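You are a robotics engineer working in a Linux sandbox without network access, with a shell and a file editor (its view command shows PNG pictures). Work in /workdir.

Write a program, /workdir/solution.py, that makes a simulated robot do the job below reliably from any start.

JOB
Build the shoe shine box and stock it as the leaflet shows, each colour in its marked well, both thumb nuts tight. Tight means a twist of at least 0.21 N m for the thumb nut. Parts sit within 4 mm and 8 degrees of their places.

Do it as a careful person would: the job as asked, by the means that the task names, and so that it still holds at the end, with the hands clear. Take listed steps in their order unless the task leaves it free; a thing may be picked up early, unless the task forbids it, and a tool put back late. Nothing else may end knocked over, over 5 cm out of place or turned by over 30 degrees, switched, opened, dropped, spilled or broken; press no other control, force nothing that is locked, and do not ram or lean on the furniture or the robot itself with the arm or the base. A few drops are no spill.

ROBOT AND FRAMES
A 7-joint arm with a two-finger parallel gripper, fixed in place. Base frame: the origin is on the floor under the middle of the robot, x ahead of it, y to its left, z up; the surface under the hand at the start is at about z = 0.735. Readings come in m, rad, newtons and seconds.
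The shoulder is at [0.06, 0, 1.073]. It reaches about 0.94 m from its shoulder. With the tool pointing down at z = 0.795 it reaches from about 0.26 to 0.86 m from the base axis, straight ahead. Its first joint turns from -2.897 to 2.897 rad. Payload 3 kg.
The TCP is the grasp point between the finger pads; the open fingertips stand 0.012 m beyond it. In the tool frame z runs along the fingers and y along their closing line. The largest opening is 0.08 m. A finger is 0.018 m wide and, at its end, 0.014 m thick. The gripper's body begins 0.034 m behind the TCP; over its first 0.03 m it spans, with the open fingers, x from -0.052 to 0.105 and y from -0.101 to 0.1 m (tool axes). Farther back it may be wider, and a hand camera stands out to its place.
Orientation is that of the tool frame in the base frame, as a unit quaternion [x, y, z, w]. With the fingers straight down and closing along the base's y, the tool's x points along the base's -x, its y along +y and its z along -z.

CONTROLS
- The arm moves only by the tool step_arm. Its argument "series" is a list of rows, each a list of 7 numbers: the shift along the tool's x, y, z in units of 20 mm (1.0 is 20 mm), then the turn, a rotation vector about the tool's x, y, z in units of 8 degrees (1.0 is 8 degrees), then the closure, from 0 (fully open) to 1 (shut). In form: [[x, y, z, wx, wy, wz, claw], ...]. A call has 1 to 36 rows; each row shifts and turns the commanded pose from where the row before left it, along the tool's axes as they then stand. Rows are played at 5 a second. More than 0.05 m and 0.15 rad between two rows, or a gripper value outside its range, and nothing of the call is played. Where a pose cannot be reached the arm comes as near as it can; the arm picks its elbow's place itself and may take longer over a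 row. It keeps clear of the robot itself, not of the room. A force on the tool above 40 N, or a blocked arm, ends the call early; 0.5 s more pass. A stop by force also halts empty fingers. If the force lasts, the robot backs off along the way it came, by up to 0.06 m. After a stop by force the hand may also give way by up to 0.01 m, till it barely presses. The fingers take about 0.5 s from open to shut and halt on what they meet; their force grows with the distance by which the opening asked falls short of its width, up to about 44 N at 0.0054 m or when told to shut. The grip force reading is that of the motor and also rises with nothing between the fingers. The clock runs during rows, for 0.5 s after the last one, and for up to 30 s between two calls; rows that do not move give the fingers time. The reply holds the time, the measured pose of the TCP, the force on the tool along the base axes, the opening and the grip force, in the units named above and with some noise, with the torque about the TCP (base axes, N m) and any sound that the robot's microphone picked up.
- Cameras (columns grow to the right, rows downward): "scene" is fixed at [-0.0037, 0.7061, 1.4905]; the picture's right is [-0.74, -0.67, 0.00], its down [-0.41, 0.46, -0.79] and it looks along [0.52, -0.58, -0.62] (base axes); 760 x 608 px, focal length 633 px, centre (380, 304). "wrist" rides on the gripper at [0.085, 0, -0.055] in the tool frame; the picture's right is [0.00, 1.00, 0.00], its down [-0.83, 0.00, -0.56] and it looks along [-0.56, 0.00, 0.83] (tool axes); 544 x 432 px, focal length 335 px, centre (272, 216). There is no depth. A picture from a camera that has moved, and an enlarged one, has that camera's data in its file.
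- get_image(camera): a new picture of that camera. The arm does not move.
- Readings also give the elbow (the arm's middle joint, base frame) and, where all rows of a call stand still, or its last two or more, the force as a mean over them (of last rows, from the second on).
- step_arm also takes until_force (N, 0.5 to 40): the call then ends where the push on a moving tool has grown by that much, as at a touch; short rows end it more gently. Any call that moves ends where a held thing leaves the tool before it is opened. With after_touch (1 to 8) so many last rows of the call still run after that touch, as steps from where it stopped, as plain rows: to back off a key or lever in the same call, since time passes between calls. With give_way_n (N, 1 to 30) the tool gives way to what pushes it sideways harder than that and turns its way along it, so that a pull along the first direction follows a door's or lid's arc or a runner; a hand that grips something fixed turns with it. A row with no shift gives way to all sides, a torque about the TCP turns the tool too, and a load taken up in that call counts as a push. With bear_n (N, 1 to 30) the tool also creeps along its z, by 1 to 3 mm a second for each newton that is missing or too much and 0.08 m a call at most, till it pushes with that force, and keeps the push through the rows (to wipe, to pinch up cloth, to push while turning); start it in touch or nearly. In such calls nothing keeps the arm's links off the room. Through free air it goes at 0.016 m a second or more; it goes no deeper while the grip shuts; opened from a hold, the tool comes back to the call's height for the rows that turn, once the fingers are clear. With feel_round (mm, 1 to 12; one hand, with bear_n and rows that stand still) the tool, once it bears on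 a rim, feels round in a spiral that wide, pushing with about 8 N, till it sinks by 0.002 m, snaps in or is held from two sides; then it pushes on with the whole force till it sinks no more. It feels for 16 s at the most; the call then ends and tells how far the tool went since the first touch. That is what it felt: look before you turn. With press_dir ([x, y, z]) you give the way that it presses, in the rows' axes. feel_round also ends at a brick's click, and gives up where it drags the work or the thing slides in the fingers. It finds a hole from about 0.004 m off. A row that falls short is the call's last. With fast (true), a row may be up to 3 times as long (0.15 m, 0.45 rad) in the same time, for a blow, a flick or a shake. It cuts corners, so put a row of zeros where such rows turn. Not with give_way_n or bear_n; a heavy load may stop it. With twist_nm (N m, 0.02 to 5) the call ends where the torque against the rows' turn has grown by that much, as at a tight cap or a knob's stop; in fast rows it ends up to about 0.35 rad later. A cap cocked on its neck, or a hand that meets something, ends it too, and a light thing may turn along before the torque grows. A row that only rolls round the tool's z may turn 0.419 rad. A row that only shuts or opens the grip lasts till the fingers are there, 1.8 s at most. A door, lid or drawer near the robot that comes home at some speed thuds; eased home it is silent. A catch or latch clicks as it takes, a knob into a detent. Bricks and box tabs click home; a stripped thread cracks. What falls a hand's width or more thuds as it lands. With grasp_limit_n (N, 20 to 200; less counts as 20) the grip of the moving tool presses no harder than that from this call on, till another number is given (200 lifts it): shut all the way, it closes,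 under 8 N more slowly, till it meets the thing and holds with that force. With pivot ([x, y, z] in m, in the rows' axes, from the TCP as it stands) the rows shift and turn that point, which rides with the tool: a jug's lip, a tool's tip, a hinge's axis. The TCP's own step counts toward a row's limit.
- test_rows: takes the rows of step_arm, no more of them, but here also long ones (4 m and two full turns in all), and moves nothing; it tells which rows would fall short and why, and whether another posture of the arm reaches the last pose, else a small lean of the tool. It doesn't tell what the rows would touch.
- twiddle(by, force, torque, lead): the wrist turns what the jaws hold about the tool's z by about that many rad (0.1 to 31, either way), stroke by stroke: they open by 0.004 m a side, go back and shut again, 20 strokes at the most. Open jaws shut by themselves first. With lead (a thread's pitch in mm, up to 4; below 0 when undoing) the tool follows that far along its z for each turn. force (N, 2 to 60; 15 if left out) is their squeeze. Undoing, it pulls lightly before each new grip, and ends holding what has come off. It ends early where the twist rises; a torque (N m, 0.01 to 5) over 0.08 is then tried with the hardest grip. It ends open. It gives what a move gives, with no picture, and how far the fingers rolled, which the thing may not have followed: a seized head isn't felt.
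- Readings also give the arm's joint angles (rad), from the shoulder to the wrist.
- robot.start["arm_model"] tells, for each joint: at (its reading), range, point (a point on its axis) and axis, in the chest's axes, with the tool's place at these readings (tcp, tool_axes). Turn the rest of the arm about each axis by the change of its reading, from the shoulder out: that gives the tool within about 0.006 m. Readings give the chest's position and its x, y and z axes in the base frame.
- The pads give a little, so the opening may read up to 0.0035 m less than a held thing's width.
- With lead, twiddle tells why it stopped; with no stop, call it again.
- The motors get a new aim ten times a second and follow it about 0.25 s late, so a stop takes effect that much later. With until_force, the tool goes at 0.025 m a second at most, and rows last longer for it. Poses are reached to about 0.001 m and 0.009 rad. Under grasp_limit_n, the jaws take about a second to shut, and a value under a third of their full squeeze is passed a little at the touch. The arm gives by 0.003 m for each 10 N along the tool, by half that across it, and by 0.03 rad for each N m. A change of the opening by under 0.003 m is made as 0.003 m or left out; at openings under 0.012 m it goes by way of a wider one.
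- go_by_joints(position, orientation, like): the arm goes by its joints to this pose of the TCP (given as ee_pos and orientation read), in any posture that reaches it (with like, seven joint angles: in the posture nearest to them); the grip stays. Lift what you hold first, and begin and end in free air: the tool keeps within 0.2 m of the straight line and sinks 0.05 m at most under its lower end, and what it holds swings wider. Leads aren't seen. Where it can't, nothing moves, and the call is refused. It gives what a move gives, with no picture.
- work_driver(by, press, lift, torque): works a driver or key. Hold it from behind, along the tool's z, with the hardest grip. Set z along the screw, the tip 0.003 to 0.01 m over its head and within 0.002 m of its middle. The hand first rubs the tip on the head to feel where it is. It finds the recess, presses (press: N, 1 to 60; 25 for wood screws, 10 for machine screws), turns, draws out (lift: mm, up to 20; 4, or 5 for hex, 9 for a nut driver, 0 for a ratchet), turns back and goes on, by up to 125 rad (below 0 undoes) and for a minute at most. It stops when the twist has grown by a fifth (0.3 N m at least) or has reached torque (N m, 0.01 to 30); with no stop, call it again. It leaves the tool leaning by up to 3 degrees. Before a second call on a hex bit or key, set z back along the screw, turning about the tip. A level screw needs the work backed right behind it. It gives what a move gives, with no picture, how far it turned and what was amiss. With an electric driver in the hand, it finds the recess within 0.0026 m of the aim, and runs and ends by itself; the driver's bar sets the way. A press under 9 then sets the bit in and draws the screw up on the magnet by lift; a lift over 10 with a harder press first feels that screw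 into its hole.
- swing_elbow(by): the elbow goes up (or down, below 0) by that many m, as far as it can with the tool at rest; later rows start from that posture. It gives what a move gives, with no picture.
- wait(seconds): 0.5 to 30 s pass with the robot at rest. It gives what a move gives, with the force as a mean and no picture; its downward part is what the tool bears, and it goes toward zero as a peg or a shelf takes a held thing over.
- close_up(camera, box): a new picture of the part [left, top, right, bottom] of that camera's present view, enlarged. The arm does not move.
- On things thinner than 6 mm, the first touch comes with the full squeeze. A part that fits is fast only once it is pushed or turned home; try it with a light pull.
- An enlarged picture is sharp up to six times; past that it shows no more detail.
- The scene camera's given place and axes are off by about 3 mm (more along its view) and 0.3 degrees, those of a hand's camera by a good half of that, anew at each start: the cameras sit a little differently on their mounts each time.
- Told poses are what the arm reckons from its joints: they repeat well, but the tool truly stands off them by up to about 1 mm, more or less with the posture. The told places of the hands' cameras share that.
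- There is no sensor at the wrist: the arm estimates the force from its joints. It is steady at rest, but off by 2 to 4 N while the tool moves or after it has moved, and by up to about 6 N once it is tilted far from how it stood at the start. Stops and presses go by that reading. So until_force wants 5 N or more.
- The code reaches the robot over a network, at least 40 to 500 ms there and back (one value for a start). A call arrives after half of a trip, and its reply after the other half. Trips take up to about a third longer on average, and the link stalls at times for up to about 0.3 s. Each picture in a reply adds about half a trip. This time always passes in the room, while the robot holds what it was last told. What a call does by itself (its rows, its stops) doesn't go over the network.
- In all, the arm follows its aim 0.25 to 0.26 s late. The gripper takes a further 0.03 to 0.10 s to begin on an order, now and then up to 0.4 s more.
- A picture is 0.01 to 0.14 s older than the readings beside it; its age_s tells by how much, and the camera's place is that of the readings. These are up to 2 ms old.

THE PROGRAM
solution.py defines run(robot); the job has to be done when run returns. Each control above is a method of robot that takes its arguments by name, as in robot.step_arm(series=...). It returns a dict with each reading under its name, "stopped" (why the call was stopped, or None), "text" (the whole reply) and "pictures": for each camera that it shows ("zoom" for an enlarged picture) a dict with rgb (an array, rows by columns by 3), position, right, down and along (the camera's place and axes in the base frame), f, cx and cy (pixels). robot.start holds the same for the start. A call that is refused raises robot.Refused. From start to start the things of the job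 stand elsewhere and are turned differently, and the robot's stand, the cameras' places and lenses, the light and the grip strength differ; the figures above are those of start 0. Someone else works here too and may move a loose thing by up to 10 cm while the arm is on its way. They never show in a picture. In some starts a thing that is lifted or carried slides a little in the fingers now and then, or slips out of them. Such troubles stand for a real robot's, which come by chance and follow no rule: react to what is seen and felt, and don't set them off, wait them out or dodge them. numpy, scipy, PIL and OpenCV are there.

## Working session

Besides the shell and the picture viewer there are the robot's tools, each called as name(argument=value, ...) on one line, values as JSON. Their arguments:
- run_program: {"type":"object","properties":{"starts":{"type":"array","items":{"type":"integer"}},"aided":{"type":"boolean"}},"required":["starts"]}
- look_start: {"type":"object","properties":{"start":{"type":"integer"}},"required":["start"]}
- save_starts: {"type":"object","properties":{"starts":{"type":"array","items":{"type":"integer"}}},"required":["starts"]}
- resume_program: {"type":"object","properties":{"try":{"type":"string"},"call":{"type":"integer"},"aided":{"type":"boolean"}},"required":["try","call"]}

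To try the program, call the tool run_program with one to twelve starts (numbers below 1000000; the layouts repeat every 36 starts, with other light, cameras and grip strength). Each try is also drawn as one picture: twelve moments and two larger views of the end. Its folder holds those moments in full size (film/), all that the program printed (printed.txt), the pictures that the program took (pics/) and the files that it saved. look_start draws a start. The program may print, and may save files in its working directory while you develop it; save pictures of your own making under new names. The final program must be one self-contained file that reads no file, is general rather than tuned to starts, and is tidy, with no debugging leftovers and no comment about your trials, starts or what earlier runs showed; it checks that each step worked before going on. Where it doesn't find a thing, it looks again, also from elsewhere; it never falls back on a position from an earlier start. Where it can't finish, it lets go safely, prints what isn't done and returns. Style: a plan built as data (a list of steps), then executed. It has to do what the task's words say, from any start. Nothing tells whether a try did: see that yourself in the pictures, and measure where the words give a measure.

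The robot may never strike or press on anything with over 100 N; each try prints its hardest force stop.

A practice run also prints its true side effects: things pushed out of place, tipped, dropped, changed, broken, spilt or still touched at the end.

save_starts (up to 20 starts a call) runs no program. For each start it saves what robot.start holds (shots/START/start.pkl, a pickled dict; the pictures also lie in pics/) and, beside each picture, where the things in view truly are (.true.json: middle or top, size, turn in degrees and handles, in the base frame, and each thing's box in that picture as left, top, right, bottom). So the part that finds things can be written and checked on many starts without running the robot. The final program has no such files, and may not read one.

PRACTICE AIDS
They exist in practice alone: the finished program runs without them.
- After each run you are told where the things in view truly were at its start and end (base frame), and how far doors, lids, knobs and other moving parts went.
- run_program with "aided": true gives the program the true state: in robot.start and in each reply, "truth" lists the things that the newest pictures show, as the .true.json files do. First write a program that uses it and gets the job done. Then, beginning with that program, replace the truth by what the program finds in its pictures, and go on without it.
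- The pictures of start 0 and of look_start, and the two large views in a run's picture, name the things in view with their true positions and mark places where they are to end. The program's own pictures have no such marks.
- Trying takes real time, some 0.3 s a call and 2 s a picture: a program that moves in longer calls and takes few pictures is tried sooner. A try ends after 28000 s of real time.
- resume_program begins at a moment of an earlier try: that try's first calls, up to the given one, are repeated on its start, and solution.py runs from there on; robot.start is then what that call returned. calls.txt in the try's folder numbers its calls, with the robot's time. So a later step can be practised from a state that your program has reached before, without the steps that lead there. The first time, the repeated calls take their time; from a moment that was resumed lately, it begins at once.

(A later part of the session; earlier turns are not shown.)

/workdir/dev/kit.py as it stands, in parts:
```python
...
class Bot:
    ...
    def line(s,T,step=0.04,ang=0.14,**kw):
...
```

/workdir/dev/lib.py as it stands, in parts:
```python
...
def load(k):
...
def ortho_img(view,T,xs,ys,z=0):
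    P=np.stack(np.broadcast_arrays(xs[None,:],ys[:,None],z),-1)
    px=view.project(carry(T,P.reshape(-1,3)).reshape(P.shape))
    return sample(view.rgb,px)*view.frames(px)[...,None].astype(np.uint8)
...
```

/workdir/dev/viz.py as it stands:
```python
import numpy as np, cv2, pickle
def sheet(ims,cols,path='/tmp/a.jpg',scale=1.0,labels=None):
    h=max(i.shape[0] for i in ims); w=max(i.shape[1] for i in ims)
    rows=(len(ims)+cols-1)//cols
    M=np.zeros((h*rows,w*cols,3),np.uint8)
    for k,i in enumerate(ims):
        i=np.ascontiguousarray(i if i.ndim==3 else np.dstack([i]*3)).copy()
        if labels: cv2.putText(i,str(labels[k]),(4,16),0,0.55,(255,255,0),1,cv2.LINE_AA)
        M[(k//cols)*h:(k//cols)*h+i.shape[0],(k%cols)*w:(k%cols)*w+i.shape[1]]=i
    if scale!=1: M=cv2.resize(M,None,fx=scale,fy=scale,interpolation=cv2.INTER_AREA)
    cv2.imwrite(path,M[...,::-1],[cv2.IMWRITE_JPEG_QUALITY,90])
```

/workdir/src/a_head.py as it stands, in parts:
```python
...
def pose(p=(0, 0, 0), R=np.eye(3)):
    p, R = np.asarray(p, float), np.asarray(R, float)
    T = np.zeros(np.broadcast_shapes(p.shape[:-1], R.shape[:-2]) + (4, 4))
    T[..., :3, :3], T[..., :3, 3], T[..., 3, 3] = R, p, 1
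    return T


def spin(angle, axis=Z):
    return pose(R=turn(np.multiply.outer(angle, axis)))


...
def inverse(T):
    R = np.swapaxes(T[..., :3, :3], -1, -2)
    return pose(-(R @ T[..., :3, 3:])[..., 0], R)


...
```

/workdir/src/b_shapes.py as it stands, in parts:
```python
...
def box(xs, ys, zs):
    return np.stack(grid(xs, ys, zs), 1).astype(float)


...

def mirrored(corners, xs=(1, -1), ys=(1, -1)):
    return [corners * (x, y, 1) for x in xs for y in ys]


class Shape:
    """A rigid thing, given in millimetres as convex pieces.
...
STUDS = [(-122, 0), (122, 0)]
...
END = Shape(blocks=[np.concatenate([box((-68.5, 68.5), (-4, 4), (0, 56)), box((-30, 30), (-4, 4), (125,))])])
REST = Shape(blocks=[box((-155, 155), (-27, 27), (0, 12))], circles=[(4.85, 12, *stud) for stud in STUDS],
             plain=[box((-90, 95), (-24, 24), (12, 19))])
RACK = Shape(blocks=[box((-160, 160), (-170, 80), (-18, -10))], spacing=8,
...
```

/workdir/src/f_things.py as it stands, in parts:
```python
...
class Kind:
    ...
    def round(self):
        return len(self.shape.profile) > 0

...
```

View /workdir/start0/pics/000_scene.png

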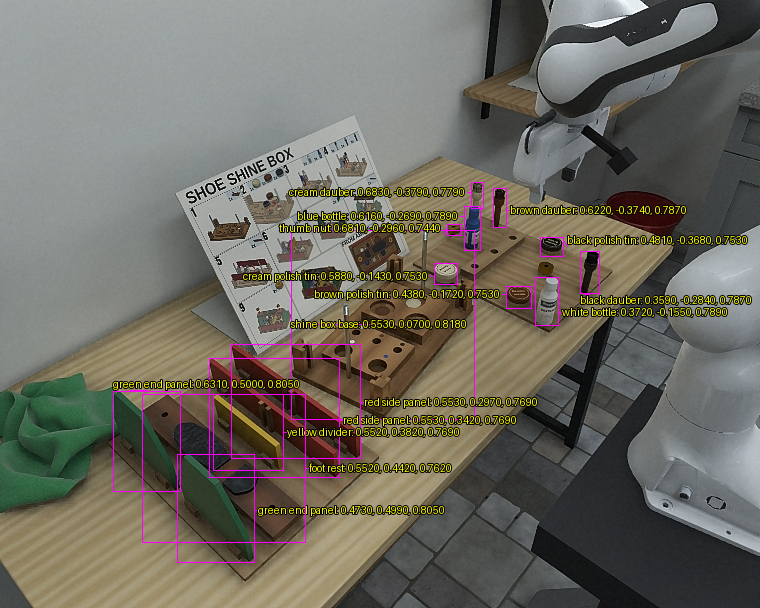

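```bash
cd /workdir && python - <<'E'
import json,collections
for k in (0,1,2,3,7):
    d=json.load(open(f'shots/{k}/pics/000_scene.true.json'))
    print(k,collections.Counter(t['name'] for t in d['things']))
print(d['things'][0]); 
import pickle
LB=pickle.load(open('dev/labels.pkl','rb'))
print([n for n,p in LB[1][2]])
E
cat runs/011_start7/calls.txt | head -20; ls runs/011_start7
```

```text
0 Counter({'green end panel': 2, 'red side panel': 2, 'shine box base': 1, 'yellow divider': 1, 'foot rest': 1, 'black polish tin': 1, 'black dauber': 1, 'brown polish tin': 1, 'brown dauber': 1, 'cream polish tin': 1, 'cream dauber': 1, 'blue bottle': 1, 'white bottle': 1, 'thumb nut': 1})
1 Counter({'green end panel': 2, 'red side panel': 2, 'shine box base': 1, 'yellow divider': 1, 'foot rest': 1, 'black polish tin': 1, 'black dauber': 1, 'brown polish tin': 1, 'brown dauber': 1, 'cream polish tin': 1, 'cream dauber': 1, 'blue bottle': 1, 'white bottle': 1, 'thumb nut': 1})
2 Counter({'green end panel': 2, 'red side panel': 2, 'shine box base': 1, 'yellow divider': 1, 'foot rest': 1, 'black polish tin': 1, 'black dauber': 1, 'brown polish tin': 1, 'brown dauber': 1, 'cream polish tin': 1, 'cream dauber': 1, 'blue bottle': 1, 'white bottle': 1, 'thumb nut': 1})
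3 Counter({'green end panel': 2, 'red side panel': 2, 'shine box base': 1, 'yellow divider': 1, 'foot rest': 1, 'black polish tin': 1, 'black dauber': 1, 'brown polish tin': 1, 'brown dauber': 1, 'cream polish tin': 1, 'cream dauber': 1, 'blue bottle': 1, 'white bottle': 1, 'thumb nut': 1})
7 Counter({'green end panel': 2, 'red side panel': 2, 'shine box base': 1, 'yellow divider': 1, 'foot rest': 1, 'black polish tin': 1, 'black dauber': 1, 'brown polish tin': 1, 'brown dauber': 1, 'cream polish tin': 1, 'cream dauber': 1, 'blue bottle': 1, 'white bottle': 1, 'thumb nut': 1})
{'name': 'shine box base', 'centre': [0.492, 0.359, 0.818], 'size': [0.32, 0.18, 0.167], 'yaw': -32.0, 'tilt': 0, 'foot_top_z': [0.735, 0.902], 'box': [296, 233, 463, 380]}
['green end panel', 'red side panel', 'green end panel', 'red side panel', 'yellow divider', 'foot rest', 'black polish tin', 'black dauber', 'brown polish tin', 'brown dauber', 'cream polish tin', 'cream dauber', 'blue bottle', 'white bottle', 'thumb nut']
1 1.8 s step_arm
2 3.9 s go_by_joints
3 5.0 s wait
4 5.1 s get_image
5 7.2 s go_by_joints
6 8.3 s wait
7 8.4 s get_image
8 11.5 s go_by_joints
9 12.6 s wait
10 12.6 s get_image
11 14.3 s go_by_joints
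12 15.3 s wait
13 15.4 s get_image
14 15.5 s close_up
15 17.4 s go_by_joints
16 18.4 s wait
17 18.5 s get_image
18 18.6 s close_up
19 21.4 s go_by_joints
20 22.5 s wait
calls.txt
film
film.png
log.pkl
pics
printed.txt
solution.py
```

```bash
cd /workdir && cat > /tmp/s.py <<'E'
import sys; sys.path.insert(0,'/workdir/dev')
from lib import *
LB=pickle.load(open('/workdir/dev/labels.pkl','rb'))
ims=[]
for k in (7,11):
    V,truth=load(k); B,m,res=LB[k]
    for v in V: v.pose=v.pose@m
    T=dict(res)['foot rest']
    R=[v for v in V if v.tag in('rackz',)]
    print([ (v.rgb.shape,v.f) for v in R])
    T=fit(REST,T,R,[3,3,1,1,1,2]).pose
    print(inverse(B)@T)
    for v in R[:3]:
        im=ortho_img(v,T,np.arange(-.12,.12,.00025),np.arange(.035,-.035,-.00025),0.016)
        im=np.clip(255*(im/255.)**0.55,0,255).astype(np.uint8)
        for x in range(-120,121,10): cv2.line(im,((x+120)*4,0),((x+120)*4,14 if x%50 else 30),(0,255,0))
        for y in range(-30,31,10): cv2.line(im,(0,(35-y)*4),(14,(35-y)*4),(0,255,0))
        ims.append(im)
sheet(ims,2)
E
python /tmp/s.py
```

```text
[((432, 544, 3), 598.6), ((432, 544, 3), 598.6), ((432, 544, 3), 598.6)]
[[ 0.286 -0.958 -0.01  -0.37 ]
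 [ 0.958  0.286  0.001  0.093]
 [ 0.002 -0.01   1.     0.018]
 [ 0.     0.     0.     1.   ]]
[((432, 544, 3), 598.6), ((432, 544, 3), 598.6), ((432, 544, 3), 598.6)]
[[ 0.102 -0.994 -0.024 -0.364]
 [ 0.995  0.102  0.008 -0.008]
 [-0.005 -0.025  1.     0.019]
 [ 0.     0.     0.     1.   ]]
```

View /tmp/a.jpg

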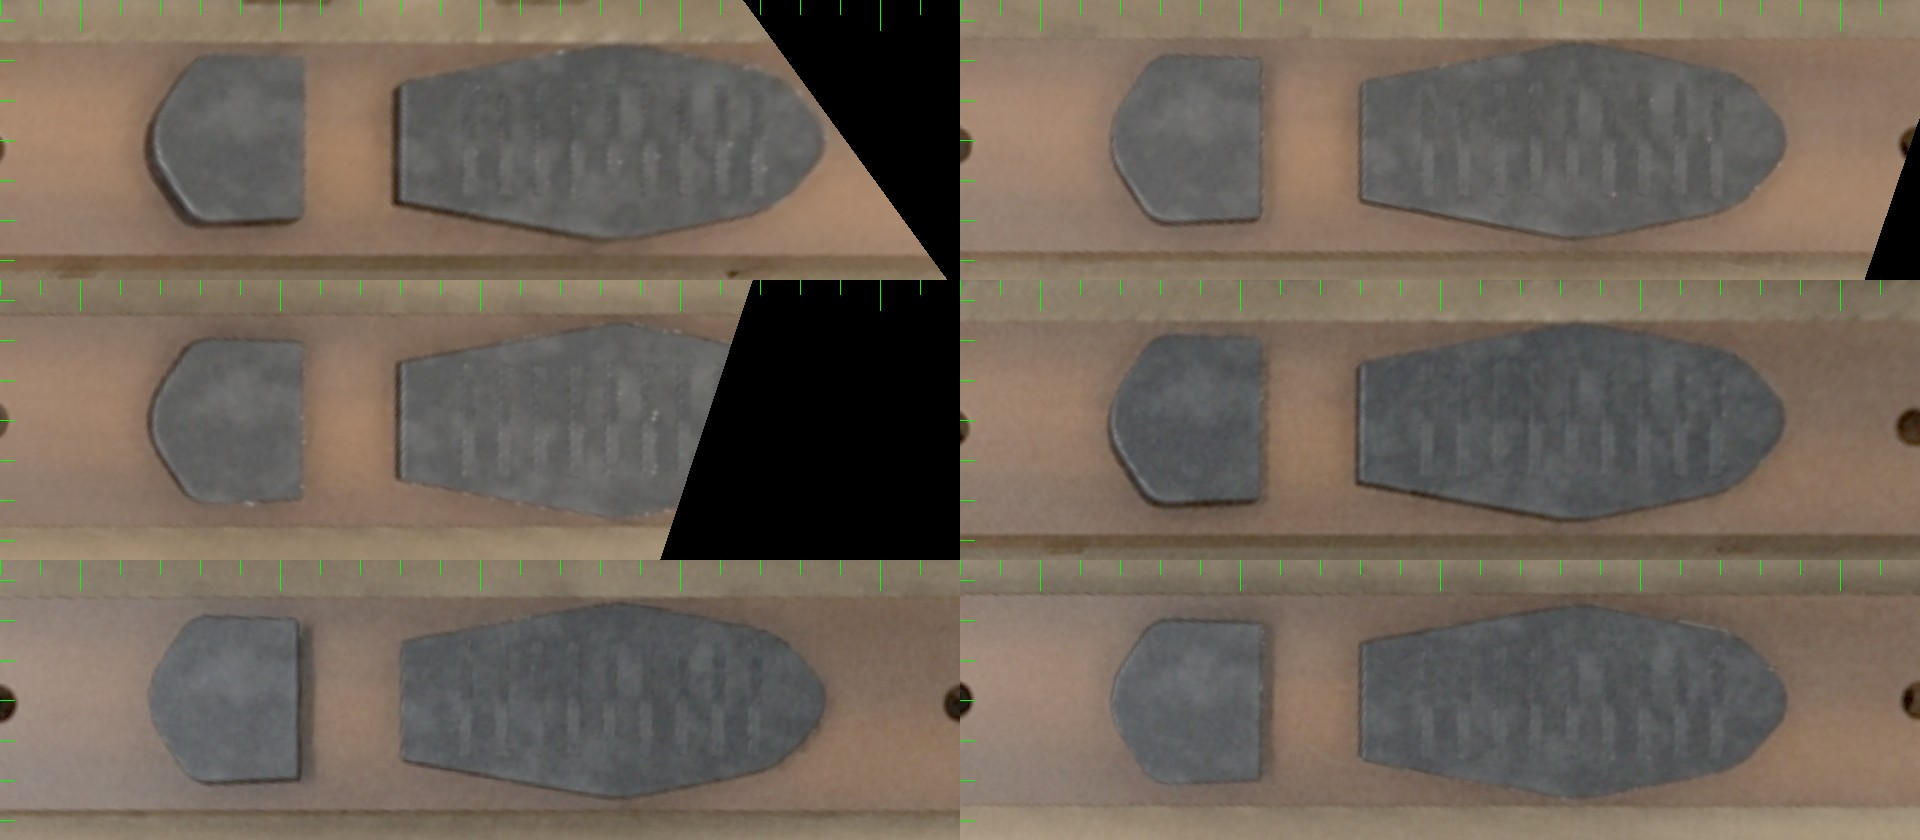

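```bash
cd /workdir && cat dev/pfit.py && python - <<'E'
s=open('src/b_shapes.py').read()
s=s.replace('''def mirrored(''','''def slab(outline, zs):
    """A level plate from one half of its outline."""
    return np.concatenate([box((x,), (-y, y), zs) for x, y in outline])


def mirrored(''')
s=s.replace('''REST = Shape(blocks=[box((-155, 155), (-27, 27), (0, 12))], circles=[(4.85, 12, *stud) for stud in STUDS],
             plain=[box((-90, 95), (-24, 24), (12, 19))])''','''REST = Shape(blocks=[box((-155, 155), (-27, 27), (0, 12)), slab([(-82.3, 4), (-78.5, 12), (-71, 20), (-44.5, 20)], (12, 18)),
                     slab([(-20, 15), (35, 24.3), (72, 17), (81, 10), (86, 3)], (12, 16))],
             circles=[(4.85, 12, *stud) for stud in STUDS], spacing=3.5)''')
open('src/b_shapes.py','w').write(s)
E
cat > /tmp/s.py <<'E'
import sys; sys.path.insert(0,'/workdir/dev')
from lib import *
LB=pickle.load(open('/workdir/dev/labels.pkl','rb'))
D=[]
for k in (7,11,1,10,25):
    V,truth=load(k); B,m,res=LB[k]
    for v in V: v.pose=v.pose@m
    T=dict(res)['foot rest']
    R=[v for v in V if v.tag in('rackz',)]
    fs=[fit(REST,U,R,[3,3,1,1,1,2]) for U in (T,T@spin(np.pi))]
    print(k,[round(f.quality,2) for f in fs])
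    D.append((max(fs,key=lambda f:f.quality).pose,R))
def mk(h1,h2,a,b): return Shape(blocks=[box((-155, 155), (-27, 27), (0, 12)), slab([(-82.3, 4), (-78.5, 12), (-71, 20), (a, 20)], (12, h1)),
                     slab([(b, 15), (35, 24.3), (72, 17), (81, 10), (86, 3)], (12, h2))],circles=[(4.85, 12, *stud) for stud in STUDS], spacing=3.5)
for p in [(18,16,-44.5,-20),(17,16,-44.5,-20),(19,16,-44.5,-20),(16,16,-44.5,-20),(18,15,-44.5,-20),(18,17,-44.5,-20),(18,16,-44,-20),(18,16,-45,-20),(18,16,-44.5,-20.5),(18,16,-44.5,-19.5)]:
    S=mk(*p); print(p,np.mean([fit(S,T,R,[3,3,1,1,1,2],reaches=(1.5,1.5)).quality for T,R in D]).round(4))
E
python /tmp/s.py
```

```text
from lib import *
def pfit(make,P,cases,leeway,reaches=(8,5,3,2,1.5),blockers=()):
    """Gauss-Newton on shape parameters (mm) with each case's pose; make(**P) -> list of (points fn)"""
    names=list(P); P=dict(P); poses=[T for T,_ in cases]
    lee=np.concatenate([np.tile(np.array(leeway)*np.repeat([MM,DEG],3)+1e-7,len(cases)),np.full(len(names),5*MM)])
    for reach in reaches:
        S=make(**P); alt=[make(**{**P,n:P[n]+0.3}) for n in names]
        Ms=[];Js=[]
        for c,(_,views) in enumerate(cases):
            for v in views:
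                m=edge_marks(v,S,poses[c],blockers,reach*MM)
                if not len(m.points): continue
                J=np.zeros((len(m.points),len(lee))); J[:,6*c:6*c+6]=slopes_of(m,poses[c])
                eye=place(inverse(poses[c]),v.eye)
                for i,A in enumerate(alt):
                    q=carry(poses[c],A.lines[0] if not len(A.profile) else A.edges(eye)[0]); d=q[None]-m.points[:,None]; j=np.linalg.norm(d,axis=2).argmin(1)
                    J[:,6*len(cases)+i]=np.clip((d[np.arange(len(j)),j]*m.across).sum(1)/0.3e-3,-1.5,1.5)
                Ms.append(m);Js.append(J)
        step,match=agree(joined(Ms),np.concatenate(Js),lee,np.zeros(len(lee)),reach*MM)
        poses=[nudged(T,step[6*c:6*c+6]) for c,T in enumerate(poses)]
        for n,d in zip(names,step[6*len(cases):]): P[n]+=d/MM
    print({n:round(float(v),2) for n,v in P.items()},round(match.mean(),2))
    return P,poses
7 [np.float64(0.69), np.float64(0.51)]
11 [np.float64(0.67), np.float64(0.52)]
1 [np.float64(0.52), np.float64(0.38)]
10 [np.float64(0.76), np.float64(0.6)]
25 [np.float64(0.6), np.float64(0.48)]
(18, 16, -44.5, -20) 0.6491
(17, 16, -44.5, -20) 0.6492
(19, 16, -44.5, -20) 0.6469
(16, 16, -44.5, -20) 0.646
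(18, 15, -44.5, -20) 0.6394
(18, 17, -44.5, -20) 0.6527
(18, 16, -44, -20) 0.6443
(18, 16, -45, -20) 0.6506
(18, 16, -44.5, -20.5) 0.6456
(18, 16, -44.5, -19.5) 0.6465
```

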